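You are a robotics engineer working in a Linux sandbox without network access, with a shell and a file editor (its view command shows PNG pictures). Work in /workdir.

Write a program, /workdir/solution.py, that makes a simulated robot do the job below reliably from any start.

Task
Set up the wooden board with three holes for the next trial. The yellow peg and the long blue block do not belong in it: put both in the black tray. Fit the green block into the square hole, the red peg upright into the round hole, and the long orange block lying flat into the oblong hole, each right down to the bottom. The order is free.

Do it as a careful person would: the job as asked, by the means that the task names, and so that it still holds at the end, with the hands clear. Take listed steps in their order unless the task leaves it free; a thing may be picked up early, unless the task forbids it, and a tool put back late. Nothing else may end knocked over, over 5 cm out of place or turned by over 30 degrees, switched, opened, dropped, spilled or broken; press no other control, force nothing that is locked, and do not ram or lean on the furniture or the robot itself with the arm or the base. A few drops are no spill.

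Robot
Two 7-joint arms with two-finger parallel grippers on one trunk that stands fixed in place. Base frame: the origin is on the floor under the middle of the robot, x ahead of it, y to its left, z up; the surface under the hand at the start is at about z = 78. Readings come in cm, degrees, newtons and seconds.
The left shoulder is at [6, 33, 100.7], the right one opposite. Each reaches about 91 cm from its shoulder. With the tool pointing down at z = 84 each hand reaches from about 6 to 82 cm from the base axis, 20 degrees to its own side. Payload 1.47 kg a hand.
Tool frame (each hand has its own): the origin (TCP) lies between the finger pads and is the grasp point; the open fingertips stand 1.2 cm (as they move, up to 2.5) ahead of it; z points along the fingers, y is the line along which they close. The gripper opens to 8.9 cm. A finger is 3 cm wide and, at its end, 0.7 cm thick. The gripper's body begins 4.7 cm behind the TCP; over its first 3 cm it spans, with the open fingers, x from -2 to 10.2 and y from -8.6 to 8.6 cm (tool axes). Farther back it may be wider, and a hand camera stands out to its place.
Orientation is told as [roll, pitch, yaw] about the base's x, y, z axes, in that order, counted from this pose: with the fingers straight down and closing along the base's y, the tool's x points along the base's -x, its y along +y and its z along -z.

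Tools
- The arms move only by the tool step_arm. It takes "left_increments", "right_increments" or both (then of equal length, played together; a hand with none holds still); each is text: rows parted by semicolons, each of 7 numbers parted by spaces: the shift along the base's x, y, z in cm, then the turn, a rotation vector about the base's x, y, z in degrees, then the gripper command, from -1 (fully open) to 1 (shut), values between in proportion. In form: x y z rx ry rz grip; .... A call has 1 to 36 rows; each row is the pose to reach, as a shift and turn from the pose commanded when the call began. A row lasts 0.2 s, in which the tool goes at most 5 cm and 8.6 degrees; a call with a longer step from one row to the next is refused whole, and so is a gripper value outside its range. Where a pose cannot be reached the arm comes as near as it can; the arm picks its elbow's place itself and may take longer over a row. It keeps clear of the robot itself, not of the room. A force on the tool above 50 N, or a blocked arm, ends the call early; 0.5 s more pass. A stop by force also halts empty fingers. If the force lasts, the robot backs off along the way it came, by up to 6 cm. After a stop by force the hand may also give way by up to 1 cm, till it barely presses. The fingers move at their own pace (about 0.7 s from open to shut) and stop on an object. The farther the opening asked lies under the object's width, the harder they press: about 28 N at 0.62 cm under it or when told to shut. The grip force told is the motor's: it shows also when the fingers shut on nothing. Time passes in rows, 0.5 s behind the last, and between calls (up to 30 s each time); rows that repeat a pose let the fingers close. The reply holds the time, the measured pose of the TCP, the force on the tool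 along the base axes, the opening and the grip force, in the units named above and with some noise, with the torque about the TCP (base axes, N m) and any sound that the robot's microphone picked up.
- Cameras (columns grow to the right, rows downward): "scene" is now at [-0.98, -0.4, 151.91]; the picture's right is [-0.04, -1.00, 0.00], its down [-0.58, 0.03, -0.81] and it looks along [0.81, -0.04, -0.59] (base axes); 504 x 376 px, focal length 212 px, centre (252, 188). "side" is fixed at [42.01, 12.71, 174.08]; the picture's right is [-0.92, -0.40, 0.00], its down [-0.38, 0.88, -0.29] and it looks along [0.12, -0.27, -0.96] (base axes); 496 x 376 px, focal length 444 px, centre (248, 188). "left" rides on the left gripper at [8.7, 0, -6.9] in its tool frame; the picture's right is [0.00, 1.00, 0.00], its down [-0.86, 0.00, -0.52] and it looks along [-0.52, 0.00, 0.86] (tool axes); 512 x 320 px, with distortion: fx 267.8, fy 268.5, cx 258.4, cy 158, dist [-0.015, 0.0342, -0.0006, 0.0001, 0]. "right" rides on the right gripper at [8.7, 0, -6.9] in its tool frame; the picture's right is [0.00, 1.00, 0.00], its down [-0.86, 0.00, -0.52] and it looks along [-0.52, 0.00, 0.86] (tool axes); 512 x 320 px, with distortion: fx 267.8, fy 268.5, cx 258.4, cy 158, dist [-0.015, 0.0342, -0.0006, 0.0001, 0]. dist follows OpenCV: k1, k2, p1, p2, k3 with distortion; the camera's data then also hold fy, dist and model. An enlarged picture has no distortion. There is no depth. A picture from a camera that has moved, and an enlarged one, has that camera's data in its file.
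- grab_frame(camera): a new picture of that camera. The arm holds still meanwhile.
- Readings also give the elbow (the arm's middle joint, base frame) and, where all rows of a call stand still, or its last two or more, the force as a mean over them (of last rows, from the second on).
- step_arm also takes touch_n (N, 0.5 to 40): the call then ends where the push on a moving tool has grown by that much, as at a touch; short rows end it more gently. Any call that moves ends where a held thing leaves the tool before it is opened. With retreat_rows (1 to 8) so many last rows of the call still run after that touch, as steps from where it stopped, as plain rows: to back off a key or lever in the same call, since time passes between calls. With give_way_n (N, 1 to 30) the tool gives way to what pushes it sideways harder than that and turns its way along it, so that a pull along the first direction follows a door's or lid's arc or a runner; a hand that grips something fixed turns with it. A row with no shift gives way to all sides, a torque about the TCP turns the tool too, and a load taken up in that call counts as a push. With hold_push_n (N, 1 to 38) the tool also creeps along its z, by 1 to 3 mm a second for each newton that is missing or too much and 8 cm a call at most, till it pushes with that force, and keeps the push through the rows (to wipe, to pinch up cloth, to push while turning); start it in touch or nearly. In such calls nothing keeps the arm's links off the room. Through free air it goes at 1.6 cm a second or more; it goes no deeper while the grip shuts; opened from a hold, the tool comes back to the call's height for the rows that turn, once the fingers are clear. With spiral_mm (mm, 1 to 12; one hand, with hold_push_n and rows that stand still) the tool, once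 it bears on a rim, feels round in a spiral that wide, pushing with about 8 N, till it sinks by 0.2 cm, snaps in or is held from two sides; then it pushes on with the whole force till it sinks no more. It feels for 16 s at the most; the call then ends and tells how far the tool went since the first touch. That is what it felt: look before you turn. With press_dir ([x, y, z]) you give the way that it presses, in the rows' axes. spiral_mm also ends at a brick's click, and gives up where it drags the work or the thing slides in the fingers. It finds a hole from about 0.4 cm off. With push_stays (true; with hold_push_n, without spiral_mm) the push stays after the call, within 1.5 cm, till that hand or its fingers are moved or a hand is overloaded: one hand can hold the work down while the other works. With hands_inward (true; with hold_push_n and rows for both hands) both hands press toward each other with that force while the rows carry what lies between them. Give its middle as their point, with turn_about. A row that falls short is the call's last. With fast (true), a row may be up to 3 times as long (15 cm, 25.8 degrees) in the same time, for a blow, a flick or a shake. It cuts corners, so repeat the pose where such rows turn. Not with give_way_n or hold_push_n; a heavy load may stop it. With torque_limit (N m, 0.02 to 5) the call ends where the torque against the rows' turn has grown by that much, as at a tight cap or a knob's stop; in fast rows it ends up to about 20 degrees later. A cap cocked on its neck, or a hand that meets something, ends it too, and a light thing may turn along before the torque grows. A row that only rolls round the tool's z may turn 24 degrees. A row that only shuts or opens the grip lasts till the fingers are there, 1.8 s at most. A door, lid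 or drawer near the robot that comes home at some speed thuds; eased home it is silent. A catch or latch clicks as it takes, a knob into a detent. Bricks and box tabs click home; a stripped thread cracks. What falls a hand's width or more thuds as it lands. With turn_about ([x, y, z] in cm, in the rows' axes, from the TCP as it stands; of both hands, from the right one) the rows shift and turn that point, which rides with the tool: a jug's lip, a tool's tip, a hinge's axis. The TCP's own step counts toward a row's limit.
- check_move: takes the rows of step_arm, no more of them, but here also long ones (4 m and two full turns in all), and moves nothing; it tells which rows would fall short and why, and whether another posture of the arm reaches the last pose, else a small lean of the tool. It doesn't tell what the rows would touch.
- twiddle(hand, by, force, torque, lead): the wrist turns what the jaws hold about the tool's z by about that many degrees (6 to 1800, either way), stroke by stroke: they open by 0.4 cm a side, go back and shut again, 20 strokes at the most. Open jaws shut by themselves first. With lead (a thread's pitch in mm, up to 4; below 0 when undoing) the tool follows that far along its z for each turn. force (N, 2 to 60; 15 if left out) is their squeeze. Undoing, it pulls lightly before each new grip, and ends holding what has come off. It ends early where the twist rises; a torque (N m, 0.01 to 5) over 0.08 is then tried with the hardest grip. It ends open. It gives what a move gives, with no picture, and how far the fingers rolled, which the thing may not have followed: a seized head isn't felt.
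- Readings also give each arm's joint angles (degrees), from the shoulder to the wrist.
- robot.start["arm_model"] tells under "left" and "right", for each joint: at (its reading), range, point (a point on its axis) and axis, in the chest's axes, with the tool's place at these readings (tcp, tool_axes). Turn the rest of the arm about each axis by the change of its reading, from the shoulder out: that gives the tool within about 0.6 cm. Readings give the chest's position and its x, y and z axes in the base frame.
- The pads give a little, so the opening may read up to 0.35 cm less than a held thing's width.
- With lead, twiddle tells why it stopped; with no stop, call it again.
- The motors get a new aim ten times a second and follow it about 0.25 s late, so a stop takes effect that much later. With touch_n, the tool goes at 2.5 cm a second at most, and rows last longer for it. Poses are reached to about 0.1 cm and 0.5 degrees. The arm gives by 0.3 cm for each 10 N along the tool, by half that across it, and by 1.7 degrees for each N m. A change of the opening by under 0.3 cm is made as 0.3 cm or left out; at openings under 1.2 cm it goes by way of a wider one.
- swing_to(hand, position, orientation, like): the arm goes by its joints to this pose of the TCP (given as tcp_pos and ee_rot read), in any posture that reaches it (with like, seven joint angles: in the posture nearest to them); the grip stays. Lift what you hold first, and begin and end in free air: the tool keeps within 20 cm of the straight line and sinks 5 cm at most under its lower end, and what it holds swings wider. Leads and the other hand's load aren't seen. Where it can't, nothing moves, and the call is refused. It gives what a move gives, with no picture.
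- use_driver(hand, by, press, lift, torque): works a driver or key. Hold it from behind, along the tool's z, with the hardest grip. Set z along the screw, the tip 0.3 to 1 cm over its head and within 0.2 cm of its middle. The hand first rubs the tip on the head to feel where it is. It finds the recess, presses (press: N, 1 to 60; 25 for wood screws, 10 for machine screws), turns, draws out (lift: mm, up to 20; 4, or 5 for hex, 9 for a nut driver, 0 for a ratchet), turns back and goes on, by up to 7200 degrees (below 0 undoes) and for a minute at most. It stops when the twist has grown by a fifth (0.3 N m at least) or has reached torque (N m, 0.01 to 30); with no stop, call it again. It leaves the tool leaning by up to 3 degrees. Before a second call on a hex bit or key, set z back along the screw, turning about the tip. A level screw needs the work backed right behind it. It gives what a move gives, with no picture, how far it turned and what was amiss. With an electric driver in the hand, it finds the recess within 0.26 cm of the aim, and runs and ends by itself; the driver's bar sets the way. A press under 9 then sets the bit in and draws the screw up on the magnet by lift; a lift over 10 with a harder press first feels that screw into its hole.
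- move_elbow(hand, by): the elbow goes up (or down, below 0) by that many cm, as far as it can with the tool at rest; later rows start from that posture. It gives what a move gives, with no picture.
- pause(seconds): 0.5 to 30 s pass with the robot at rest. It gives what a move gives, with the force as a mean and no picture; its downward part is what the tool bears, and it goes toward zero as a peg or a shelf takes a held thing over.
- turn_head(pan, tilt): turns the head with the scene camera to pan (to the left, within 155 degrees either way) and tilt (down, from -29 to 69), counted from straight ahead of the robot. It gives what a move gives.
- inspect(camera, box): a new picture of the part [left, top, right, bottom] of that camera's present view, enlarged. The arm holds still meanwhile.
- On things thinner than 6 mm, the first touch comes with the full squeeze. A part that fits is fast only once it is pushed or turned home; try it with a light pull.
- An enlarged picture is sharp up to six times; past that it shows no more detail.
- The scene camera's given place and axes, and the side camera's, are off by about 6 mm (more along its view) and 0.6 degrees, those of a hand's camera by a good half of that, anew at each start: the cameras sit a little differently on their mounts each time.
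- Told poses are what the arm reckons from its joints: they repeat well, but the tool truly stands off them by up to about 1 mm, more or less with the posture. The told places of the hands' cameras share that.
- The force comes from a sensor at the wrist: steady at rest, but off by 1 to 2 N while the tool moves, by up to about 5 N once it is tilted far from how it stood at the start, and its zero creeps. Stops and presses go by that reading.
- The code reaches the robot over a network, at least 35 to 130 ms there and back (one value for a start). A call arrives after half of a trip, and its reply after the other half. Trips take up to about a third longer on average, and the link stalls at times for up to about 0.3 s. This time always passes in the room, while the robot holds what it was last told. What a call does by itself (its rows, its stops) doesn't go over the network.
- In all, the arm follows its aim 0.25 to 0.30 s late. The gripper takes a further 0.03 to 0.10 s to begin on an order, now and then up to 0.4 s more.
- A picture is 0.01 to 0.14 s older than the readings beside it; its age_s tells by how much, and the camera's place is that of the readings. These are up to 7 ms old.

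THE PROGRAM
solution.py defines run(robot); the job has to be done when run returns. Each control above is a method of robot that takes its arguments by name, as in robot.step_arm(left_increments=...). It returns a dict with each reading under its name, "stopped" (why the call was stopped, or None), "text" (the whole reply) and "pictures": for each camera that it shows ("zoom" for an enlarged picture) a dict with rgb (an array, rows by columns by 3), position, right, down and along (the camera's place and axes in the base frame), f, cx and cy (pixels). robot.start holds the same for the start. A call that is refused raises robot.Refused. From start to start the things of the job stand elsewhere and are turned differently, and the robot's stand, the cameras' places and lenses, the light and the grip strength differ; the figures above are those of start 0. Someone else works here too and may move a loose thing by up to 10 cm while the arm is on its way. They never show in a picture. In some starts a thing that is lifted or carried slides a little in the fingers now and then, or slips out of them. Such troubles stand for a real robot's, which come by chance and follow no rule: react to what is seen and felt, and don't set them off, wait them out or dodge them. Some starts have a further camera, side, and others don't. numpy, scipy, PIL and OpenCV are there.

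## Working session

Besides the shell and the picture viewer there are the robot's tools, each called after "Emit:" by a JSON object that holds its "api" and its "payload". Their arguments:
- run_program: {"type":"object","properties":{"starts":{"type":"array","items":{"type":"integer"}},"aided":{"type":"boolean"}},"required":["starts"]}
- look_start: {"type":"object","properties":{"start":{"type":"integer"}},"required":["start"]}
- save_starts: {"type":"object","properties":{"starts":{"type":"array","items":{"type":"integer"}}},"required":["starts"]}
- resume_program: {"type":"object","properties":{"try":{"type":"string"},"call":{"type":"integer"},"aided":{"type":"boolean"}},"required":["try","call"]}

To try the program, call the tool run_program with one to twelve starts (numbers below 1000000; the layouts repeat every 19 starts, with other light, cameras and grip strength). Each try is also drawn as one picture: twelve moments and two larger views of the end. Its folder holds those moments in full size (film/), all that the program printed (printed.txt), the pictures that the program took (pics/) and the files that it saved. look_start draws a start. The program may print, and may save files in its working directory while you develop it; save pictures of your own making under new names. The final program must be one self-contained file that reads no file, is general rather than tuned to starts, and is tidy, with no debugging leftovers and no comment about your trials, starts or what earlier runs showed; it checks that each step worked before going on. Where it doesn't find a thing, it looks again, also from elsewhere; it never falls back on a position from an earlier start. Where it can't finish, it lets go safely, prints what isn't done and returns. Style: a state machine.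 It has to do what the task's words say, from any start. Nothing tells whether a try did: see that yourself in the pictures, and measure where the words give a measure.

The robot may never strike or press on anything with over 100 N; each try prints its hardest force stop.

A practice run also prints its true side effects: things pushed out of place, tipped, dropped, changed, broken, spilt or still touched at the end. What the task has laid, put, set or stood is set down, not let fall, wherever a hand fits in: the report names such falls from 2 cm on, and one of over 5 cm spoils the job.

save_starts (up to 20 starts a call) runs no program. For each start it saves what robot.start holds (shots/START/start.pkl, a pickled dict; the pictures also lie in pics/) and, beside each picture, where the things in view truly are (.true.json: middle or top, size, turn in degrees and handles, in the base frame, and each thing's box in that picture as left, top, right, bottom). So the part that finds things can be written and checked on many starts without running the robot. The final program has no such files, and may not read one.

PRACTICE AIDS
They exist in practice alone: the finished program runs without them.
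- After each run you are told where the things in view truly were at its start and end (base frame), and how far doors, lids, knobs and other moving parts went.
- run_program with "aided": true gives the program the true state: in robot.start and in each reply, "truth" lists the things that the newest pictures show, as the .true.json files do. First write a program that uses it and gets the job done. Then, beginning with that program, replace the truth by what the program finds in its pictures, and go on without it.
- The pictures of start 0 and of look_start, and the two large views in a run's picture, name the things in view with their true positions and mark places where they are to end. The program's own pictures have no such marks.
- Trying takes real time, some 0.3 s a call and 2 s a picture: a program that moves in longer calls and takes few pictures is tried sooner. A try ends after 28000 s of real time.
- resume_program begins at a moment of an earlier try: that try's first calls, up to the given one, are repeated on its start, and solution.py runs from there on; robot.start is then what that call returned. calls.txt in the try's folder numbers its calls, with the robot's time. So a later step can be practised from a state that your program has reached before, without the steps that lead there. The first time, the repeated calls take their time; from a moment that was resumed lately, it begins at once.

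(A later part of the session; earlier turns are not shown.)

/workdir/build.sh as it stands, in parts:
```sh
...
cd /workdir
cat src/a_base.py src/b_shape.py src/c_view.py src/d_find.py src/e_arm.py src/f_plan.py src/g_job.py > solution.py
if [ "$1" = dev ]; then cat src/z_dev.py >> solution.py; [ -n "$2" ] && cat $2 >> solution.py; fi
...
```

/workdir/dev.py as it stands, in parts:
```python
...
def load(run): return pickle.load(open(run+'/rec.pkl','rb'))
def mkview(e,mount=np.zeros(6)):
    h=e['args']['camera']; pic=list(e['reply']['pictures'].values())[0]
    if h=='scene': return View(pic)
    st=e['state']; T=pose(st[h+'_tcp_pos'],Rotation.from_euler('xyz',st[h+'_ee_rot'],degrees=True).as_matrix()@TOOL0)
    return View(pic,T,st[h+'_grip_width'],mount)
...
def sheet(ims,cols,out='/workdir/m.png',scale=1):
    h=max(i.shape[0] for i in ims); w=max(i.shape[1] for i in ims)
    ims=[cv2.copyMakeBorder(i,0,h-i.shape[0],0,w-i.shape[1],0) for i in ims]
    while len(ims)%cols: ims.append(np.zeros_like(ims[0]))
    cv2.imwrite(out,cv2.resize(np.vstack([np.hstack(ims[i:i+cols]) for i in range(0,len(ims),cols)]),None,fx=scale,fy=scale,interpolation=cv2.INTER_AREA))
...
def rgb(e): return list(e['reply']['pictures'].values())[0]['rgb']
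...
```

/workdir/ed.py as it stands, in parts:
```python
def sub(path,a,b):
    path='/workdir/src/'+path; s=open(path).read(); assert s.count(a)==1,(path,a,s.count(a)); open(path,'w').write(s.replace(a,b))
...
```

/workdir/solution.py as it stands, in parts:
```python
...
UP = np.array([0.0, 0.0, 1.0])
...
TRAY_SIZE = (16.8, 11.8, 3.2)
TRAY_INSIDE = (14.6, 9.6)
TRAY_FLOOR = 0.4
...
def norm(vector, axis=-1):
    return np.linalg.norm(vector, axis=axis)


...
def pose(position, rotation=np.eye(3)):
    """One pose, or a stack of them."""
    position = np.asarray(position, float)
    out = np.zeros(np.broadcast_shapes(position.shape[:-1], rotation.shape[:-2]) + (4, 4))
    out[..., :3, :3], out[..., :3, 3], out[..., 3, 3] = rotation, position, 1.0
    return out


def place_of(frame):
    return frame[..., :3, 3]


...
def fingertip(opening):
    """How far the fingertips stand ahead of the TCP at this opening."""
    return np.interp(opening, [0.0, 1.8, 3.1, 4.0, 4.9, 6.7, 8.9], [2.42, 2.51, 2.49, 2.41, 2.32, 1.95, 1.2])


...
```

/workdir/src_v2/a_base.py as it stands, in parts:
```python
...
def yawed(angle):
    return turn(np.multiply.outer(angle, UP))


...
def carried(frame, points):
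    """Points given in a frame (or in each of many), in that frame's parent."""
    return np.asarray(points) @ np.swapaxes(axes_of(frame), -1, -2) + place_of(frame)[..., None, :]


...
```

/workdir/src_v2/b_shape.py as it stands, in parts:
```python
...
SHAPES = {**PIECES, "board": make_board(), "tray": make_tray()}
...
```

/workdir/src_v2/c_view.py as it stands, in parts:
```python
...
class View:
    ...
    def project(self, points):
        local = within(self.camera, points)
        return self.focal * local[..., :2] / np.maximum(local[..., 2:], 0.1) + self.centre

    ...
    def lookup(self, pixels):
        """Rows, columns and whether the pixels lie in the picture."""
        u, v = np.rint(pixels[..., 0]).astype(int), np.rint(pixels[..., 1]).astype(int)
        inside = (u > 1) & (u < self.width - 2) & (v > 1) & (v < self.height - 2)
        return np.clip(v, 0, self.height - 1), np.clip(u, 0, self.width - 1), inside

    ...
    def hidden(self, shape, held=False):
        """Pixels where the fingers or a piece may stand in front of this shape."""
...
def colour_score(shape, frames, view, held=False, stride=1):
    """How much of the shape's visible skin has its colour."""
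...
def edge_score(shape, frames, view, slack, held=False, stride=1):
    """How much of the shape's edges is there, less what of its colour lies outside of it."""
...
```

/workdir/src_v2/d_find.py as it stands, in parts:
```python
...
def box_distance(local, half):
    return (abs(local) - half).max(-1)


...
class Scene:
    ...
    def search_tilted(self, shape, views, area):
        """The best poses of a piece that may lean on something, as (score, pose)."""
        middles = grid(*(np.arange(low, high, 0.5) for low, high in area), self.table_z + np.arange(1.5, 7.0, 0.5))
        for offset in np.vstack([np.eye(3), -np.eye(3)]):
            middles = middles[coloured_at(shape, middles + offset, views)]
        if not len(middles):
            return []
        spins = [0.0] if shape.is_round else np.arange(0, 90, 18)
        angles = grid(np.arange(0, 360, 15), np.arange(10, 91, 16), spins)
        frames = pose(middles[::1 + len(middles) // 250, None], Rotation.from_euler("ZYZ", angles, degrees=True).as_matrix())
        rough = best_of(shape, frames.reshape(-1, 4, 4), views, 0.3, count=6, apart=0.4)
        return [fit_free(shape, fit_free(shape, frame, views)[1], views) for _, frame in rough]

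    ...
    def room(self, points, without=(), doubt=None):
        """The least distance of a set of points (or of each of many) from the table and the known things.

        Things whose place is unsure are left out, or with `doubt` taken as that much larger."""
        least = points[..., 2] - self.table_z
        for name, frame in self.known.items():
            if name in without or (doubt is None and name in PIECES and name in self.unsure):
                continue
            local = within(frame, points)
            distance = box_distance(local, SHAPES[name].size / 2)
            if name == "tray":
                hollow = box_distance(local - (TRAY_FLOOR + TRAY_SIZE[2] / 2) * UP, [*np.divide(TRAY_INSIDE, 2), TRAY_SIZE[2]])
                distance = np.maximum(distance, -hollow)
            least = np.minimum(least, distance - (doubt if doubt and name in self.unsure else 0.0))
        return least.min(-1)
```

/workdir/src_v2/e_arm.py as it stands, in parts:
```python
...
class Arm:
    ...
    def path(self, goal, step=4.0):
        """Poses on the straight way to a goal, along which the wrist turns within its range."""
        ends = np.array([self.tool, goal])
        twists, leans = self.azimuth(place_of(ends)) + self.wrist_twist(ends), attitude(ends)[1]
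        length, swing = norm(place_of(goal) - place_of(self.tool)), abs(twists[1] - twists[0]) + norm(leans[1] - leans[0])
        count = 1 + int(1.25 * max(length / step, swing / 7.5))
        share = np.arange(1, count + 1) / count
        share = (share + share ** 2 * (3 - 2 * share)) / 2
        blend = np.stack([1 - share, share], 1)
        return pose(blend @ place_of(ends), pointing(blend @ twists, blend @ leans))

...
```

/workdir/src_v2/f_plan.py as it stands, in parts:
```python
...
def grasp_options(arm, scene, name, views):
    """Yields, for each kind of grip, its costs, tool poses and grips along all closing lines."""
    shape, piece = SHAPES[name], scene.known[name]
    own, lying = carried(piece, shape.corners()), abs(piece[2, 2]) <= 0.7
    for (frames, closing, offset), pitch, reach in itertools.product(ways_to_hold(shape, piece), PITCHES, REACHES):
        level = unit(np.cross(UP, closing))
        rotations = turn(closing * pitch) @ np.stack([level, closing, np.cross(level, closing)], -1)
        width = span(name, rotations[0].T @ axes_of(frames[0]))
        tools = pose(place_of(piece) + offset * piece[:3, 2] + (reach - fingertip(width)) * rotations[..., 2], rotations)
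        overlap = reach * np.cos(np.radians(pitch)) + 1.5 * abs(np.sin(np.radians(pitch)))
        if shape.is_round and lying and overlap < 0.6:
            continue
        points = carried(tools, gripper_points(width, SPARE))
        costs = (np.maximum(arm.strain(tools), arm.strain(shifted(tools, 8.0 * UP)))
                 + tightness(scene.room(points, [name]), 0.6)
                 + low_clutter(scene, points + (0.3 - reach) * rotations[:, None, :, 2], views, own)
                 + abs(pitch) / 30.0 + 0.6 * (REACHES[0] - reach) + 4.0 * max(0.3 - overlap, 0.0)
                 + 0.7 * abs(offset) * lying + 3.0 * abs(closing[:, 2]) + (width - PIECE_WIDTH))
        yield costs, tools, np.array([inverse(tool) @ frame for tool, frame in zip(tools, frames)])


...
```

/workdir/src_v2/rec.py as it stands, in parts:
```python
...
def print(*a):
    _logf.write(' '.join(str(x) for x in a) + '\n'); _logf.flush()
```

```bash
cd /workdir && python - <<'E'
from ed import sub
sub('d_find.py','''        frames = pose(middles[::1 + len(middles) // 250, None], Rotation.from_euler("ZYZ", angles, degrees=True).as_matrix())
''','''        rotations = Rotation.from_euler("ZYZ", angles, degrees=True).as_matrix()
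        frames = pose(middles[::1 + len(middles) // 250, None], rotations)
''')
sub('d_find.py','''                hollow = box_distance(local - (TRAY_FLOOR + TRAY_SIZE[2] / 2) * UP, [*np.divide(TRAY_INSIDE, 2), TRAY_SIZE[2]])
                distance = np.maximum(distance, -hollow)
''','''                hollow = [*np.divide(TRAY_INSIDE, 2), TRAY_SIZE[2]]
                distance = np.maximum(distance, -box_distance(local - (TRAY_FLOOR + TRAY_SIZE[2] / 2) * UP, hollow))
''')
sub('e_arm.py','''        length, swing = norm(place_of(goal) - place_of(self.tool)), abs(twists[1] - twists[0]) + norm(leans[1] - leans[0])
''','''        length = norm(place_of(goal) - place_of(self.tool))
        swing = abs(twists[1] - twists[0]) + norm(leans[1] - leans[0])
''')
sub('f_plan.py','''        tools = pose(place_of(piece) + offset * piece[:3, 2] + (reach - fingertip(width)) * rotations[..., 2], rotations)
''','''        pinch = place_of(piece) + offset * piece[:3, 2]
        tools = pose(pinch + (reach - fingertip(width)) * rotations[..., 2], rotations)
''')
E
cp solution.py solution_v011.py; ./build.sh dev; cat lg.py; cat runs/011_start102/pics/033_zoom.json | head -c 600; nproc; free -g | head -2; df -h /workdir | tail -1
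```

```text
1623 solution.py
# compact summary of logs
import sys,glob,re
for run in sorted(sum((glob.glob('/workdir/runs/'+g) for g in sys.argv[1:]),[])):
    out=[]; 
    for l in open(run+'/log.txt'):
        w=l.split()
        if l.startswith('['):
            st=w[3]
            if st in('survey','lost','recover','refind','set_aside'): out.append(f'**{st.upper()}@{w[1]}')
            elif st=='locate': out.append('|'+w[4][0].upper()+w[5][0])
            cur=st
        elif w[0]=='find':
            if w[2]=='None':
                if cur!='check' or w[1] in('board','tray'): out.append(f'**{w[1]}=None')
            elif cur!='check' and w[1] in('yellow','blue','orange','green','red') or float(w[2])<.6: out.append(f'{w[1][0]}{w[2][1:]}')
        elif w[0]=='plan_grasp': out.append('**noplan' if w[1]=='None' else f'p{w[4]}/{float(l.split("[")[1].split("]")[0].split()[2]):.1f}'+('*TABLE' if w[2]=='table' else '')+('*END' if w[-1]=='W6' else ''))
        elif w[0]=='track' and float(w[1])<.6: out.append('t'+w[1][1:])
        elif w[0]=='find_held':
            a,b=[[float(x) for x in m.split()] for m in re.findall(r'\[([^\]]*)\]',l)[:2]]
            if float(w[1])<.6: out.append('h'+w[1][1:])
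            if max(map(abs,a))>.35 or abs(b[1])>3: out.append(f'slid({a[0]:.1f},{a[2]:.1f},{b[1]:.0f})')
        elif w[0]=='is_confirmed' and w[1]=='False': out.append('**unconf-'+w[2])
        elif w[0]=='HOOK': out.append('<<'+' '.join(w[1:])+'>>')
        elif w[0]=='shortfall': out.append('s'+w[1])
        elif w[0]=='calibrate':
            a=[float(x) for x in re.findall(r'\[([^\]]*)\]',l)[1].split()]; m=float(l.split('misfit')[1].split()[0])
            if min(a)<.6 or m>.04: out.append(f'cal({m},{min(a)})')
        elif w[0] in('EXC','REFUSED','check_move','give_way','spiral','Traceback'): out.append('**'+' '.join(w[:2])[:30])
        elif w[0]=='END': out.append(f'END {float(w[1]):.0f}')
    print(run.split('/')[-1],' '.join(out[1:]))
{"position": [86.94, 17.33, 102.48], "right": [-0.6407, -0.5893, -0.4921], "down": [-0.6942, 0.7184, 0.0434], "along": [0.328, 0.3694, -0.8694], "f": 308.8, "cx": 258.6, "cy": 181.6, "age_s": 0.022}2
               total        used        free      shared  buff/cache   available
Mem:               3           0           3           0           0           3
/dev/vda        252G  3.9G   78G   5% /
```

Emit:
{"api": "run_program", "payload": {"starts": [102,103], "aided": true}}

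```text
start 102: the program ran to its end; ended at 994 s after 655 calls; force stops 0; side effects: none; picture: runs/012_start102/film.png
truly, at the start (base frame, cm): round peg middle [53.6, 11.8, 81.8], turned 180.0 degrees; tray top [68.2, -4.6, 78.4], turned -105.0 degrees; long blue block middle [53.6, -0.3, 81.8], turned 180.0 degrees; green block middle [69.1, -27.1, 79.5], turned -6.0 degrees; square hole top [53.6, 11.8, 78.8], turned 180.0 degrees; round peg middle [73.1, 17.4, 81.0], turned -128.0 degrees; round hole top [53.6, 6.5, 78.8], turned 180.0 degrees; long orange block middle [55.2, -23.1, 79.5], turned 164.0 degrees; oblong hole top [53.6, -0.3, 78.8], turned 180.0 degrees; fitting board middle [53.6, 5.0, 79.3], turned 180.0 degrees; block scale tare button middle [49.9, 41.5, 79.9], slid to -0.0 (shut 0.0, open 0.2); long red block middle [63.8, -25.4, 79.5], turned 180.0 degrees; long red block middle [63.8, -35.4, 79.5], turned -179.0 degrees; sorting tray middle [68.2, -4.6, 79.6], turned -105.0 degrees; block scale middle [58.5, 47.0, 78.9], turned -90.0 degrees; purple block middle [73.8, -24.9, 79.5], turned 178.0 degrees
truly, at the end (base frame, cm): round peg middle [52.0, 23.9, 81.0], turned 178.0 degrees; tray top [68.2, -4.6, 78.4], turned -105.0 degrees; long blue block middle [43.9, -8.1, 81.0], turned -180.0 degrees; green block middle [53.8, 11.8, 80.3], turned -1.0 degrees; square hole top [53.6, 11.8, 78.8], turned 180.0 degrees; round peg middle [53.6, 6.6, 81.8], turned -128.0 degrees; round hole top [53.6, 6.5, 78.8], turned 180.0 degrees; long orange block middle [53.5, -0.3, 80.3], turned 180.0 degrees; oblong hole top [53.6, -0.3, 78.8], turned 180.0 degrees; scale power button middle [49.9, 52.5, 80.1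], slid to -0.0 (shut 0.0, open 0.2); block scale tare button middle [49.9, 41.5, 79.9], slid to -0.0 (shut 0.0, open 0.2); block scale middle [58.5, 47.0, 78.9], turned -90.0 degrees
truly, parts that move: block scale tare button slides from 0 (shut) to 2 (open) mm: -0 at the start, -0 to -0 on the way, -0 at the end; scale power button slides from 0 (shut) to 2 (open) mm: -0 at the start, -0 to -0 on the way, -0 at the end; timer start button slides from 0 (shut) to 3 (open) mm: -0 at the start, -0 to -0 on the way, -0 at the end; timer stop button slides from 0 (shut) to 3 (open) mm: -0 at the start, -0 to -0 on the way, -0 at the end; timer reset button slides from 0 (shut) to 3 (open) mm: -0 at the start, -0 to -0 on the way, -0 at the end; block box lid turns from 0 (shut) to 104 (open) degrees: -0 at the start, -0 to -0 on the way, -0 at the end; turntable platter turns from 0 (shut) to 360 (open) degrees: 0 at the start, 0 to 0 on the way, 0 at the end
Not done: yellow peg into the tray; blue block into the tray.

start 103: the program ran to its end; ended at 701 s after 480 calls; force stops 0; side effects: none; picture: runs/012_start103/film.png
truly, at the start (base frame, cm): round peg middle [40.0, 16.8, 81.8], turned 180.0 degrees; tray top [62.4, 3.9, 78.4], turned 95.0 degrees; long blue block middle [40.0, 4.7, 81.8], turned 180.0 degrees; green block middle [63.8, -25.8, 79.5], turned -123.0 degrees; square hole top [40.0, 16.8, 78.8], turned 180.0 degrees; round peg middle [67.9, 32.5, 81.0], turned 57.0 degrees; round hole top [40.0, 11.5, 78.8], turned 180.0 degrees; long orange block middle [43.3, -7.5, 79.5], turned 103.0 degrees; oblong hole top [40.0, 4.7, 78.8], turned 180.0 degrees; long red block middle [50.2, -20.4, 79.5], turned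 180.0 degrees; purple block middle [60.2, -19.9, 79.5], turned 178.0 degrees; long red block middle [50.2, -30.4, 79.5], turned -179.0 degrees; fitting board middle [40.0, 10.0, 79.3], turned 180.0 degrees; sorting tray middle [62.4, 3.9, 79.6], turned 95.0 degrees; purple block middle [70.0, -19.6, 79.5], turned 179.0 degrees; orange block middle [60.0, -39.6, 79.5], turned -179.0 degrees
truly, at the end (base frame, cm): round peg middle [61.1, 7.2, 81.4], turned -176.0 degrees; tray top [62.4, 3.9, 78.4], turned 95.0 degrees; long blue block middle [61.7, 0.2, 81.4], turned 169.0 degrees; green block middle [39.9, 16.7, 80.3], turned -90.0 degrees; square hole top [40.0, 16.8, 78.8], turned 180.0 degrees; round peg middle [40.1, 11.4, 81.8], turned 68.0 degrees; round hole top [40.0, 11.5, 78.8], turned 180.0 degrees; long orange block middle [40.2, 4.7, 80.3], turned -180.0 degrees; oblong hole top [40.0, 4.7, 78.8], turned 180.0 degrees; scale power button middle [54.9, 57.5, 80.1], slid to -0.0 (shut 0.0, open 0.2); block scale tare button middle [54.9, 46.5, 79.9], slid to -0.0 (shut 0.0, open 0.2); block scale middle [63.5, 52.0, 78.9], turned -90.0 degrees; orange block middle [60.0, -39.6, 79.5], turned -179.0 degrees; long red block middle [50.2, -30.4, 79.5], turned -179.0 degrees
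truly, parts that move: scale power button slides from 0 (shut) to 2 (open) mm: -0 at the start, -0 to -0 on the way, -0 at the end; block scale tare button slides from 0 (shut) to 2 (open) mm: -0 at the start, -0 to -0 on the way, -0 at the end; block box lid turns from 0 (shut) to 104 (open) degrees: -0 at the start, -0 to -0 on the way, -0 at the end; timer start button slides from 0 (shut) to 3 (open) mm: -0 at the start, -0 to -0 on the way, -0 at the end; timer stop button slides from 0 (shut) to 3 (open) mm: -0 at the start, -0 to -0 on the way, -0 at the end
All five pieces are in place.
```

```bash
cd /workdir && head -60 runs/012_start102/log.txt | cut -c1-210; echo; head -50 runs/012_start103/log.txt | cut -c1-210
```

```text
[0s #0 p0] survey board  
    lead yellow [53.96 12.37 80.3 ] yaw 99.9 zz 0.00 | err [ 0.36  0.57 -1.5 ] dyaw 9.9 tilt 0 []
    lead blue [52.88 -0.07 81.8 ] yaw 0.4 zz 1.00 | err [-0.72  0.23  0.  ] dyaw 0.4 tilt 0 []
    lead orange [ 54.62 -22.51  79.5 ] yaw 164.4 zz 0.00 | err [-0.58  0.59  0.  ] dyaw 0.4 tilt 0 []
    lead green None []
    lead red [74.31 17.78 79.5 ] yaw 100.3 zz 0.00 | err [ 1.21  0.38 -1.5 ] dyaw -41.7 tilt 0 [array([ 54., -23.,  80.])]
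    lead board [52.9   4.85 79.3 ] yaw -179.6 zz 1.00 [array([75., 45., 79.])]
    lead tray [97.52 24.87 79.6 ] yaw 96.2 zz 1.00 [array([66., -3., 80.])]
    cpu 19.97
[12s #8 p3] calibrate board left 
    find board 0.80 [53.62  4.83 79.3 ] yaw 180.0 zz 1.00 | err [ 0.02 -0.17  0.  ] dyaw -0.0 tilt 0
    calibrate [-0.04  0.15  0.03 -0.13  0.23  0.18] misfit 0.030 [0.8  0.73 0.91 0.75]
    board [53.63  5.06 79.38] yaw 179.8 zz 1.00 | err [0.03 0.06 0.08] dyaw -0.2 tilt 0
[48s #22 p8] check tray left 
    find tray 0.41 [99.12 23.53 79.68] yaw 89.7 zz 1.00
    find yellow None
    find blue None
    done []
[57s #28 p10] locate yellow left 
    is_confirmed True wood 0.84 [53.59  5.03 79.38] yaw 179.8 zz 1.00 | err [-0.01  0.03  0.08] dyaw -0.2 tilt 0
    find yellow 0.77 [53.61 11.88 81.88] yaw 0.0 zz 1.00 | err [0.01 0.08 0.08] dyaw 0.0 tilt 0
    done []
[66s #34 p12] grasp yellow left 
    plan_grasp 8.52 table pitch 0 twist 9 stretch 45.3 grip [0.   0.   2.79] W3
    track 0.82 shift [-0.08 -0.    0.  ] [53.53 11.87 81.88] yaw 168.0 zz 1.00 | err [-0.07  0.07  0.08] dyaw -12.0 tilt 0
[81s #42 p13] carry yellow left table
    hover table at [51.96 24.05 88.4 ] goal [52.   24.   83.87] pitch 0 twist -4 stretch 40.1 w 3.00
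[84s #43 p13] align yellow left 
    find_held 0.68 slid [ 0.04 -0.1  -0.06] [ 0.02  0.21 -0.  ] [52.02 24.16 85.67] yaw 165.1 zz 1.00 | err [-0.08  0.16  0.17] dyaw -14.9 tilt 1
[86s #45 p14] lower yellow left table
    stop#46 stopped in row 20 (left hand): the force on the to [52.01, 23.9, 83.89] [0.6, 0.3, 0.1]
    shortfall 0.08 xy [ 0.07 -0.01]
[90s #46 p14] release yellow left 
[94s #49 p14] locate yellow left 
    find yellow 0.58 [52.14 23.97 81.08] yaw 0.0 zz 1.00 | err [0.04 0.07 0.08] dyaw 0.0 tilt 0
    done []
[100s #55 p16] grasp yellow left 
    plan_grasp 8.01 table pitch 0 twist -4 stretch 40.2 grip [0.   0.   2.79] W3
    track 0.69 shift [-0.09 -0.    0.  ] [52.06 23.96 81.08] yaw 159.0 zz 1.00 | err [-0.04  0.06  0.08] dyaw -21.0 tilt 0
[115s #63 p17] carry yellow left table
    hover table at [52.01 23.93 88.5 ] goal [52.   24.   83.87] pitch 0 twist -4 stretch 40.1 w 3.00
[116s #64 p17] align yellow left 
    find_held 0.68 slid [ 0.01 -0.09 -0.02] [ 0.03  0.74 -0.02] [52.03 24.01 85.73] yaw 164.9 zz 1.00 | err [-0.07  0.11  0.13] dyaw -15.1 tilt 1
[118s #66 p18] lower yellow left table
    stop#67 stopped in row 21 (left hand): the force on the to [52.07, 23.95, 83.89] [0.7, 0.0, -0.1]
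    shortfall 0.04 xy [0.06 0.04]
[122s #67 p18] release yellow left 
[126s #70 p18] locate yellow left 
    find yellow 0.58 [52.09 24.05 81.08] yaw 0.0 zz 1.00 | err [-0.01  0.15  0.08] dyaw 0.0 tilt 0
    done []
[132s #76 p20] grasp yellow left 
    plan_grasp 8.01 table pitch 0 twist -4 stretch 40.1 grip [0.   0.   2.79] W3
    track 0.68 shift [-0.06 -0.03  0.  ] [52.03 24.02 81.08] yaw 171.0 zz 1.00 | err [-0.07  0.12  0.08] dyaw -9.0 tilt 0
[146s #84 p21] carry yellow left table
    hover table at [51.99 24.01 88.46] goal [52.   24.   83.87] pitch 0 twist -4 stretch 40.1 w 3.00
[148s #85 p21] align yellow left 
    find_held 0.66 slid [ 0.02 -0.08 -0.15] [-0.04  0.25  0.  ] [52.03 24.08 85.82] yaw 164.9 zz 1.00 | err [-0.07  0.08  0.12] dyaw -15.1 tilt 0
[150s #87 p22] lower yellow left table
    stop#88 stopped in row 21 (left hand): the force on the to [52.0, 23.82, 83.84] [0.7, 0.5, 0.1]
    shortfall 0.12 xy [ 0.03 -0.1 ]

[0s #0 p0] survey board  
    lead yellow [39.03 16.08 81.8 ] yaw 0.0 zz 1.00 | err [-0.97 -0.72  0.  ] dyaw 0.0 tilt 0 []
    lead blue [39.03  3.61 81.8 ] yaw -1.4 zz 1.00 | err [-0.97 -1.09  0.  ] dyaw -1.4 tilt 0 []
    lead orange [42.12 -8.63 79.5 ] yaw 102.7 zz 0.00 | err [-1.18 -1.13  0.  ] dyaw -0.3 tilt 0 []
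    lead green [ 61.75 -25.9   79.5 ] yaw 58.0 zz 1.00 | err [-2.05 -0.1   0.  ] dyaw 1.0 tilt 0 []
    lead red [68.19 32.02 79.5 ] yaw 114.0 zz 0.00 | err [ 0.29 -0.48 -1.5 ] dyaw -33.0 tilt 0 [array([42., -9., 80.]), array([ 49., -21.,  80.]), array([ 49., -30.,  80.])]
    lead board [39.08  8.89 79.3 ] yaw 179.5 zz 1.00 [array([79., 48., 79.]), array([39., -1., 79.])]
    lead tray [60.9   3.12 79.6 ] yaw 93.8 zz 1.00 []
    cpu 20.48
[12s #8 p3] calibrate board left 
    find board 0.44 [41.45 10.02 79.3 ] yaw -179.7 zz 1.00 | err [1.45 0.02 0.  ] dyaw 0.3 tilt 0
    calibrate [ 0.36  0.17  0.57  0.53 -0.88 -0.54] misfit 0.077 [0.19 0.07 0.44 0.25]
    EXC Fault the views of the board disagree
[48s #22 p8] recover board left 
[48s #22 p8] calibrate board left 
    check_move left hand would fall short: row 31 (row 31: joint 7 at its end (1 is at the shoulder); short by 0.0 cm and 38.0 degrees; another posture of the arm reaches the last pose)
    find board 0.35 [33.61 10.33 79.3 ] yaw 0.4 zz 1.00 | err [-6.39  0.33  0.  ] dyaw 0.4 tilt 0
[53s #25 p9] calibrate board left 
    find board 0.59 [39.92 10.04 79.3 ] yaw -179.8 zz 1.00 | err [-0.08  0.04  0.  ] dyaw 0.2 tilt 0
[56s #28 p10] calibrate board left 
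    find board 0.62 [39.95 10.01 79.3 ] yaw -179.8 zz 1.00 | err [-0.05  0.01  0.  ] dyaw 0.2 tilt 0
    calibrate [ 0.61 -0.04 -0.04  0.3  -0.77 -0.64] misfit 0.045 [0.25 0.4  0.87 0.77]
    EXC Fault the views of the board disagree
[71s #43 p15] recover board left 
[71s #43 p15] calibrate board left 
    check_move left hand would fall short: row 31 (row 31: joint 7 at its end (1 is at the shoulder); short by 0.0 cm and 36.0 degrees; another posture of the arm reaches the last pose)
    find board 0.35 [33.63 10.13 79.3 ] yaw 0.4 zz 1.00 | err [-6.37  0.13  0.  ] dyaw 0.4 tilt 0
[76s #46 p16] calibrate board left 
    find board 0.40 [40.88 10.04 79.3 ] yaw -179.7 zz 1.00 | err [0.88 0.04 0.  ] dyaw 0.3 tilt 0
[79s #49 p17] calibrate board left 
    find board 0.37 [41.38  6.03 79.3 ] yaw 2.7 zz 1.00 | err [ 1.38 -3.97  0.  ] dyaw 2.7 tilt 0
    calibrate [ 0.39  0.13  1.24  0.33 -0.5  -0.4 ] misfit 0.054 [0.29 0.35 0.32 0.23]
    EXC Fault the views of the board disagree
[94s #64 p22] recover board left 
[94s #64 p22] calibrate board left 
    check_move left hand would fall short: row 31 (row 31: joint 7 at its end (1 is at the shoulder); short by 0.0 cm and 42.0 degrees; another posture of the arm reaches the last pose)
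    find board 0.40 [40.72 10.24 79.3 ] yaw -4.0 zz 1.00 | err [0.72 0.24 0.  ] dyaw -4.0 tilt 0
    calibrate [-0.75  0.74 -0.61 -0.88 -0.36  0.12] misfit 0.050 [0.18 0.48 0.34 0.05]
    EXC Fault the views of the board disagree
[113s #79 p27] recover board left 
[113s #79 p27] calibrate board left 
    check_move left hand would fall short: row 31 (row 31: joint 7 at its end (1 is at the shoulder); short by 0.1 cm and 36.0 degrees; another posture of the arm reaches the last pose)
    find board 0.39 [33.61  9.86 79.3 ] yaw -179.7 zz 1.00 | err [-6.39 -0.14  0.  ] dyaw 0.3 tilt 0
[118s #82 p28] calibrate board left 
    find board 0.65 [39.9  10.05 79.3 ] yaw -179.8 zz 1.00 | err [-0.1   0.05  0.  ] dyaw 0.2 tilt 0
[120s #85 p29] calibrate board left 
    find board 0.35 [33.6  10.43 79.3 ] yaw -179.7 zz 1.00 | err [-6.4   0.43  0.  ] dyaw 0.3 tilt 0
[123s #88 p30] calibrate board left 
    find board 0.39 [40.91 10.05 79.3 ] yaw -179.7 zz 1.00 | err [0.91 0.05 0.  ] dyaw 0.3 tilt 0
[126s #91 p31] calibrate board left 
```

```bash
cd /workdir && cat > t30.py <<'E'
from dev import *
L=load('runs/012_start102')
ims=[np.ascontiguousarray(rgb(L[i])[...,::-1]) for i in (0,1,2,8,9)]
L=load('runs/012_start103')
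ims+=[np.ascontiguousarray(rgb(L[i])[...,::-1]) for i in (3,4,5,6,7,8,9)]
sheet(ims,3)
E
python t30.py
```

```text
(no output)
```

View /workdir/m.png

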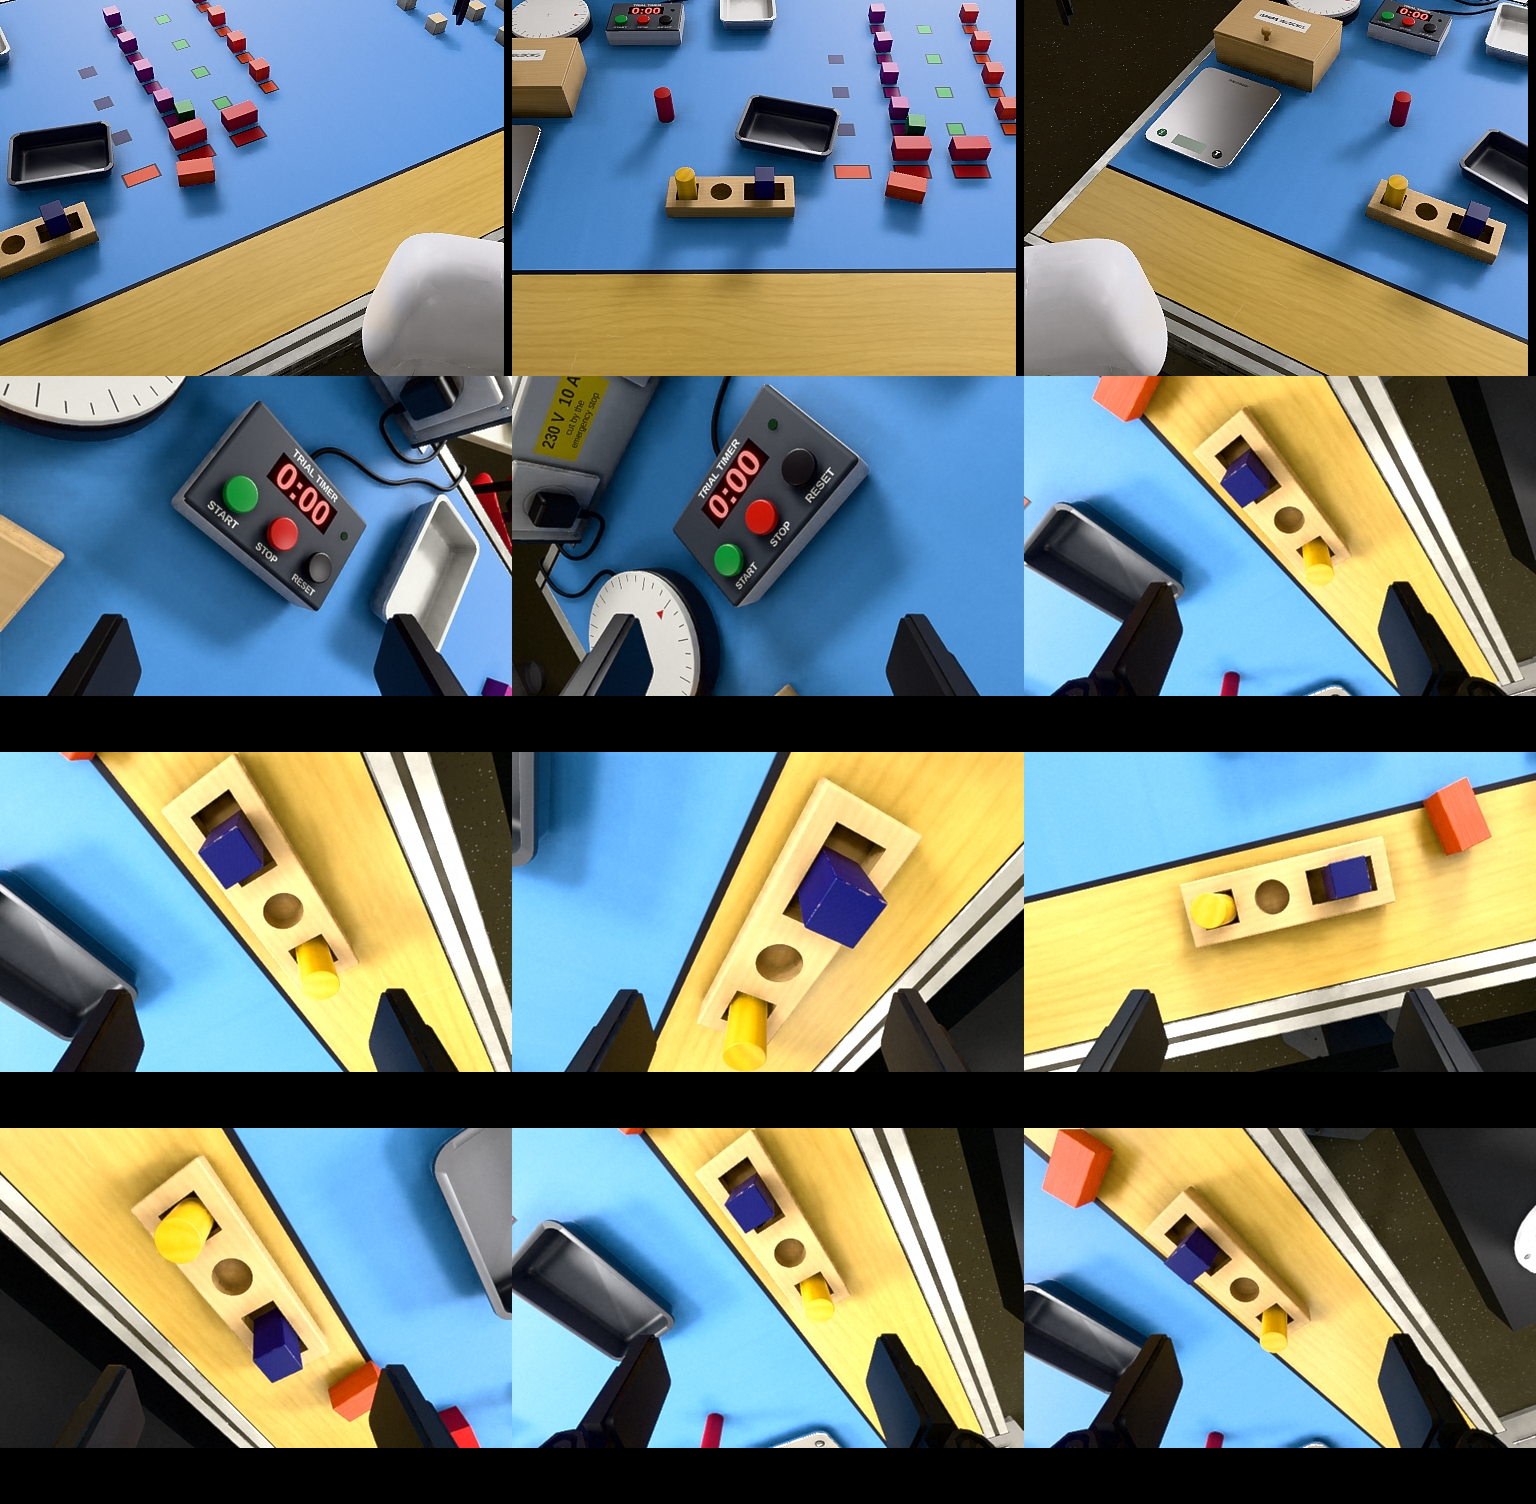

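```bash
cd /workdir && ls shots | wc -l; ls shots | sort -n | tr '\n' ' '; echo; ls t*.py | tr '\n' ' '; echo; ls runs | tr '\n' ' '; cat > t31.py <<'E'
from dev import *
L=load('runs/012_start103')
B=pose([40,10,79.3],yawed(180.))
sh=SHAPES['board']
for i in range(3,12):
    v=mkview(L[i]); 
    r,c,ins=v.lookup(v.project(carried(B,sh.skin[:,:3])))
    h=v.hsv[r,c][ins]; im=np.asarray(rgb(L[i]))[r,c][ins]
    print(i,np.percentile(h,[10,50,90],axis=0).T.ravel(),np.median(im,0),'col',colour_score(sh,B[None],v),'edge',edge_score(sh,B[None],v,.25),'hid',v.hidden(sh)[r,c].mean())
E
python t31.py
```

```text
19
0 1 2 3 4 5 6 7 8 9 10 11 12 13 14 15 16 17 18 
t1.py t10.py t11.py t12.py t13.py t14.py t15.py t16.py t17.py t18.py t19.py t2.py t20.py t21.py t2b.py t3.py t30.py t4.py t5.py t5b.py t6.py t7.py t8.py t9.py 
002_start0 003_start0 004_start1 004_start10 004_start18 004_start3 004_start7 004_start8 005_start0 005_start10 005_start18 005_start7 006_start1 006_start12 006_start13 006_start14 006_start2 006_start3 006_start4 006_start8 007_start11 007_start15 007_start16 007_start17 007_start26 007_start29 007_start37 007_start5 007_start6 007_start9 008_start0 008_start1 008_start2 008_start3 008_start4 008_start6 008_start8 009_start1 009_start12 009_start13 009_start14 009_start5 009_start9 010_start1 010_start10 010_start16 010_start6 010_start7 010_start9 011_start100 011_start101 011_start102 011_start103 011_start104 011_start105 011_start106 011_start107 011_start108 011_start109 011_start110 011_start111 012_start102 012_start103 3 [ 35.4   44.97 146.44   0.36   0.41   0.6    0.61   1.     1.  ] [254.5 228.  152. ] col [0.77] edge [0.76] hid 0.15384615384615385
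4 [ 35.23  53.64 149.58   0.32   0.37   0.57   0.65   1.     1.  ] [254.  243.5 162. ] col [0.34] edge [0.8] hid 0.11538461538461539
5 [ 40.91  45.79 147.33   0.35   0.4    0.63   0.66   1.     1.  ] [254.5 229.5 154. ] col [0.69] edge [0.79] hid 0.15384615384615385
6 [35.42 49.36 56.63  0.33  0.37  0.48  0.9   1.    1.  ] [255.  239.  160.5] col [0.53] edge [0.86] hid 0.0
7 [ 37.62  49.17 146.16   0.36   0.4    0.78   0.61   1.     1.  ] [255.  231.5 153.5] col [0.65] edge [0.78] hid 0.23076923076923078
8 [ 35.17  53.27 155.11   0.31   0.36   0.48   0.65   1.     1.  ] [255.  242.5 161.5] col [0.35] edge [0.81] hid 0.11538461538461539
9 [35.15 43.02 51.2   0.35  0.41  0.58  0.72  1.    1.  ] [255.  223.5 150. ] col [0.89] edge [0.73] hid 0.19230769230769232
10 [ 35.21  43.96 146.59   0.37   0.42   0.53   0.59   1.     1.  ] [254.  225.5 149.5] col [0.85] edge [0.78] hid 0.11538461538461539
11 [ 34.82  37.02 142.63   0.41   0.45   0.64   0.56   1.     1.  ] [254.  209.5 139. ] col [0.96] edge [0.75] hid 0.11538461538461539
```

Emit:
{"api": "save_starts", "payload": {"starts": [200,201,202,203,204,205,206,207,208,209,210,211,212,213,214,215,216,217,218,219]}}

```text
shots/200: start.pkl, pics/000_scene.true.json, pics/000_right.true.json, pics/000_left.true.json, pics/000_side.true.json
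shots/201: start.pkl, pics/000_scene.true.json, pics/000_right.true.json, pics/000_left.true.json, pics/000_side.true.json
shots/202: start.pkl, pics/000_scene.true.json, pics/000_right.true.json, pics/000_left.true.json, pics/000_side.true.json
shots/203: start.pkl, pics/000_scene.true.json, pics/000_right.true.json, pics/000_left.true.json, pics/000_side.true.json
shots/204: start.pkl, pics/000_scene.true.json, pics/000_right.true.json, pics/000_left.true.json, pics/000_side.true.json
shots/205: start.pkl, pics/000_scene.true.json, pics/000_right.true.json, pics/000_left.true.json, pics/000_side.true.json
shots/206: start.pkl, pics/000_scene.true.json, pics/000_right.true.json, pics/000_left.true.json, pics/000_side.true.json
shots/207: start.pkl, pics/000_scene.true.json, pics/000_right.true.json, pics/000_left.true.json, pics/000_side.true.json
shots/208: start.pkl, pics/000_scene.true.json, pics/000_right.true.json, pics/000_left.true.json, pics/000_side.true.json
shots/209: start.pkl, pics/000_scene.true.json, pics/000_right.true.json, pics/000_left.true.json, pics/000_side.true.json
shots/210: start.pkl, pics/000_scene.true.json, pics/000_right.true.json, pics/000_left.true.json, pics/000_side.true.json
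shots/211: start.pkl, pics/000_scene.true.json, pics/000_right.true.json, pics/000_left.true.json, pics/000_side.true.json
shots/212: start.pkl, pics/000_scene.true.json, pics/000_right.true.json, pics/000_left.true.json, pics/000_side.true.json
shots/213: start.pkl, pics/000_scene.true.json, pics/000_right.true.json, pics/000_left.true.json, pics/000_side.true.json
shots/214: start.pkl, pics/000_scene.true.json, pics/000_right.true.json, pics/000_left.true.json, pics/000_side.true.json
shots/215: start.pkl, pics/000_scene.true.json, pics/000_right.true.json, pics/000_left.true.json, pics/000_side.true.json
shots/216: start.pkl, pics/000_scene.true.json, pics/000_right.true.json, pics/000_left.true.json, pics/000_side.true.json
shots/217: start.pkl, pics/000_scene.true.json, pics/000_right.true.json, pics/000_left.true.json, pics/000_side.true.json
shots/218: start.pkl, pics/000_scene.true.json, pics/000_right.true.json, pics/000_left.true.json, pics/000_side.true.json
shots/219: start.pkl, pics/000_scene.true.json, pics/000_right.true.json, pics/000_left.true.json, pics/000_side.true.json
```

Emit:
{"api": "save_starts", "payload": {"starts": [220,221,222,223,224,225,226,227,228,229,230,231,232,233,234,235,236,237,238,239]}}

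```text
shots/220: start.pkl, pics/000_scene.true.json, pics/000_right.true.json, pics/000_left.true.json, pics/000_side.true.json
shots/221: start.pkl, pics/000_scene.true.json, pics/000_right.true.json, pics/000_left.true.json, pics/000_side.true.json
shots/222: start.pkl, pics/000_scene.true.json, pics/000_right.true.json, pics/000_left.true.json, pics/000_side.true.json
shots/223: start.pkl, pics/000_scene.true.json, pics/000_right.true.json, pics/000_left.true.json, pics/000_side.true.json
shots/224: start.pkl, pics/000_scene.true.json, pics/000_right.true.json, pics/000_left.true.json, pics/000_side.true.json
shots/225: start.pkl, pics/000_scene.true.json, pics/000_right.true.json, pics/000_left.true.json, pics/000_side.true.json
shots/226: start.pkl, pics/000_scene.true.json, pics/000_right.true.json, pics/000_left.true.json, pics/000_side.true.json
shots/227: start.pkl, pics/000_scene.true.json, pics/000_right.true.json, pics/000_left.true.json, pics/000_side.true.json
shots/228: start.pkl, pics/000_scene.true.json, pics/000_right.true.json, pics/000_left.true.json, pics/000_side.true.json
shots/229: start.pkl, pics/000_scene.true.json, pics/000_right.true.json, pics/000_left.true.json, pics/000_side.true.json
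shots/230: start.pkl, pics/000_scene.true.json, pics/000_right.true.json, pics/000_left.true.json, pics/000_side.true.json
shots/231: start.pkl, pics/000_scene.true.json, pics/000_right.true.json, pics/000_left.true.json, pics/000_side.true.json
shots/232: start.pkl, pics/000_scene.true.json, pics/000_right.true.json, pics/000_left.true.json, pics/000_side.true.json
shots/233: start.pkl, pics/000_scene.true.json, pics/000_right.true.json, pics/000_left.true.json, pics/000_side.true.json
shots/234: start.pkl, pics/000_scene.true.json, pics/000_right.true.json, pics/000_left.true.json, pics/000_side.true.json
shots/235: start.pkl, pics/000_scene.true.json, pics/000_right.true.json, pics/000_left.true.json, pics/000_side.true.json
shots/236: start.pkl, pics/000_scene.true.json, pics/000_right.true.json, pics/000_left.true.json, pics/000_side.true.json
shots/237: start.pkl, pics/000_scene.true.json, pics/000_right.true.json, pics/000_left.true.json, pics/000_side.true.json
shots/238: start.pkl, pics/000_scene.true.json, pics/000_right.true.json, pics/000_left.true.json, pics/000_side.true.json
shots/239: start.pkl, pics/000_scene.true.json, pics/000_right.true.json, pics/000_left.true.json, pics/000_side.true.json
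```

Emit:
{"api": "save_starts", "payload": {"starts": [240,241,242,243,244,245,246,247,248,249,250,251,252,253,254,255,256,257,258,259]}}

```text
shots/240: start.pkl, pics/000_scene.true.json, pics/000_right.true.json, pics/000_left.true.json, pics/000_side.true.json
shots/241: start.pkl, pics/000_scene.true.json, pics/000_right.true.json, pics/000_left.true.json, pics/000_side.true.json
shots/242: start.pkl, pics/000_scene.true.json, pics/000_right.true.json, pics/000_left.true.json, pics/000_side.true.json
shots/243: start.pkl, pics/000_scene.true.json, pics/000_right.true.json, pics/000_left.true.json, pics/000_side.true.json
shots/244: start.pkl, pics/000_scene.true.json, pics/000_right.true.json, pics/000_left.true.json, pics/000_side.true.json
shots/245: start.pkl, pics/000_scene.true.json, pics/000_right.true.json, pics/000_left.true.json, pics/000_side.true.json
shots/246: start.pkl, pics/000_scene.true.json, pics/000_right.true.json, pics/000_left.true.json, pics/000_side.true.json
shots/247: start.pkl, pics/000_scene.true.json, pics/000_right.true.json, pics/000_left.true.json, pics/000_side.true.json
shots/248: start.pkl, pics/000_scene.true.json, pics/000_right.true.json, pics/000_left.true.json, pics/000_side.true.json
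shots/249: start.pkl, pics/000_scene.true.json, pics/000_right.true.json, pics/000_left.true.json, pics/000_side.true.json
shots/250: start.pkl, pics/000_scene.true.json, pics/000_right.true.json, pics/000_left.true.json, pics/000_side.true.json
shots/251: start.pkl, pics/000_scene.true.json, pics/000_right.true.json, pics/000_left.true.json, pics/000_side.true.json
shots/252: start.pkl, pics/000_scene.true.json, pics/000_right.true.json, pics/000_left.true.json, pics/000_side.true.json
shots/253: start.pkl, pics/000_scene.true.json, pics/000_right.true.json, pics/000_left.true.json, pics/000_side.true.json
shots/254: start.pkl, pics/000_scene.true.json, pics/000_right.true.json, pics/000_left.true.json, pics/000_side.true.json
shots/255: start.pkl, pics/000_scene.true.json, pics/000_right.true.json, pics/000_left.true.json, pics/000_side.true.json
shots/256: start.pkl, pics/000_scene.true.json, pics/000_right.true.json, pics/000_left.true.json, pics/000_side.true.json
shots/257: start.pkl, pics/000_scene.true.json, pics/000_right.true.json, pics/000_left.true.json, pics/000_side.true.json
shots/258: start.pkl, pics/000_scene.true.json, pics/000_right.true.json, pics/000_left.true.json, pics/000_side.true.json
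shots/259: start.pkl, pics/000_scene.true.json, pics/000_right.true.json, pics/000_left.true.json, pics/000_side.true.json
```

Emit:
{"api": "save_starts", "payload": {"starts": [260,261,262,263,264,265,266,267,268,269,270,271,272,273,274,275,276,277,278,279]}}

```text
shots/260: start.pkl, pics/000_scene.true.json, pics/000_right.true.json, pics/000_left.true.json, pics/000_side.true.json
shots/261: start.pkl, pics/000_scene.true.json, pics/000_right.true.json, pics/000_left.true.json, pics/000_side.true.json
shots/262: start.pkl, pics/000_scene.true.json, pics/000_right.true.json, pics/000_left.true.json, pics/000_side.true.json
shots/263: start.pkl, pics/000_scene.true.json, pics/000_right.true.json, pics/000_left.true.json, pics/000_side.true.json
shots/264: start.pkl, pics/000_scene.true.json, pics/000_right.true.json, pics/000_left.true.json, pics/000_side.true.json
shots/265: start.pkl, pics/000_scene.true.json, pics/000_right.true.json, pics/000_left.true.json, pics/000_side.true.json
shots/266: start.pkl, pics/000_scene.true.json, pics/000_right.true.json, pics/000_left.true.json, pics/000_side.true.json
shots/267: start.pkl, pics/000_scene.true.json, pics/000_right.true.json, pics/000_left.true.json, pics/000_side.true.json
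shots/268: start.pkl, pics/000_scene.true.json, pics/000_right.true.json, pics/000_left.true.json, pics/000_side.true.json
shots/269: start.pkl, pics/000_scene.true.json, pics/000_right.true.json, pics/000_left.true.json, pics/000_side.true.json
shots/270: start.pkl, pics/000_scene.true.json, pics/000_right.true.json, pics/000_left.true.json, pics/000_side.true.json
shots/271: start.pkl, pics/000_scene.true.json, pics/000_right.true.json, pics/000_left.true.json, pics/000_side.true.json
shots/272: start.pkl, pics/000_scene.true.json, pics/000_right.true.json, pics/000_left.true.json, pics/000_side.true.json
shots/273: start.pkl, pics/000_scene.true.json, pics/000_right.true.json, pics/000_left.true.json, pics/000_side.true.json
shots/274: start.pkl, pics/000_scene.true.json, pics/000_right.true.json, pics/000_left.true.json, pics/000_side.true.json
shots/275: start.pkl, pics/000_scene.true.json, pics/000_right.true.json, pics/000_left.true.json, pics/000_side.true.json
shots/276: start.pkl, pics/000_scene.true.json, pics/000_right.true.json, pics/000_left.true.json, pics/000_side.true.json
shots/277: start.pkl, pics/000_scene.true.json, pics/000_right.true.json, pics/000_left.true.json, pics/000_side.true.json
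shots/278: start.pkl, pics/000_scene.true.json, pics/000_right.true.json, pics/000_left.true.json, pics/000_side.true.json
shots/279: start.pkl, pics/000_scene.true.json, pics/000_right.true.json, pics/000_left.true.json, pics/000_side.true.json
```

Emit:
{"api": "save_starts", "payload": {"starts": [280,281,282,283,284,285,286,287,288,289,290,291,292,293,294,295,296,297,298,299]}}

```text
shots/280: start.pkl, pics/000_scene.true.json, pics/000_right.true.json, pics/000_left.true.json, pics/000_side.true.json
shots/281: start.pkl, pics/000_scene.true.json, pics/000_right.true.json, pics/000_left.true.json, pics/000_side.true.json
shots/282: start.pkl, pics/000_scene.true.json, pics/000_right.true.json, pics/000_left.true.json, pics/000_side.true.json
shots/283: start.pkl, pics/000_scene.true.json, pics/000_right.true.json, pics/000_left.true.json, pics/000_side.true.json
shots/284: start.pkl, pics/000_scene.true.json, pics/000_right.true.json, pics/000_left.true.json, pics/000_side.true.json
shots/285: start.pkl, pics/000_scene.true.json, pics/000_right.true.json, pics/000_left.true.json, pics/000_side.true.json
shots/286: start.pkl, pics/000_scene.true.json, pics/000_right.true.json, pics/000_left.true.json, pics/000_side.true.json
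shots/287: start.pkl, pics/000_scene.true.json, pics/000_right.true.json, pics/000_left.true.json, pics/000_side.true.json
shots/288: start.pkl, pics/000_scene.true.json, pics/000_right.true.json, pics/000_left.true.json, pics/000_side.true.json
shots/289: start.pkl, pics/000_scene.true.json, pics/000_right.true.json, pics/000_left.true.json, pics/000_side.true.json
shots/290: start.pkl, pics/000_scene.true.json, pics/000_right.true.json, pics/000_left.true.json, pics/000_side.true.json
shots/291: start.pkl, pics/000_scene.true.json, pics/000_right.true.json, pics/000_left.true.json, pics/000_side.true.json
shots/292: start.pkl, pics/000_scene.true.json, pics/000_right.true.json, pics/000_left.true.json, pics/000_side.true.json
shots/293: start.pkl, pics/000_scene.true.json, pics/000_right.true.json, pics/000_left.true.json, pics/000_side.true.json
shots/294: start.pkl, pics/000_scene.true.json, pics/000_right.true.json, pics/000_left.true.json, pics/000_side.true.json
shots/295: start.pkl, pics/000_scene.true.json, pics/000_right.true.json, pics/000_left.true.json, pics/000_side.true.json
shots/296: start.pkl, pics/000_scene.true.json, pics/000_right.true.json, pics/000_left.true.json, pics/000_side.true.json
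shots/297: start.pkl, pics/000_scene.true.json, pics/000_right.true.json, pics/000_left.true.json, pics/000_side.true.json
shots/298: start.pkl, pics/000_scene.true.json, pics/000_right.true.json, pics/000_left.true.json, pics/000_side.true.json
shots/299: start.pkl, pics/000_scene.true.json, pics/000_right.true.json, pics/000_left.true.json, pics/000_side.true.json
```

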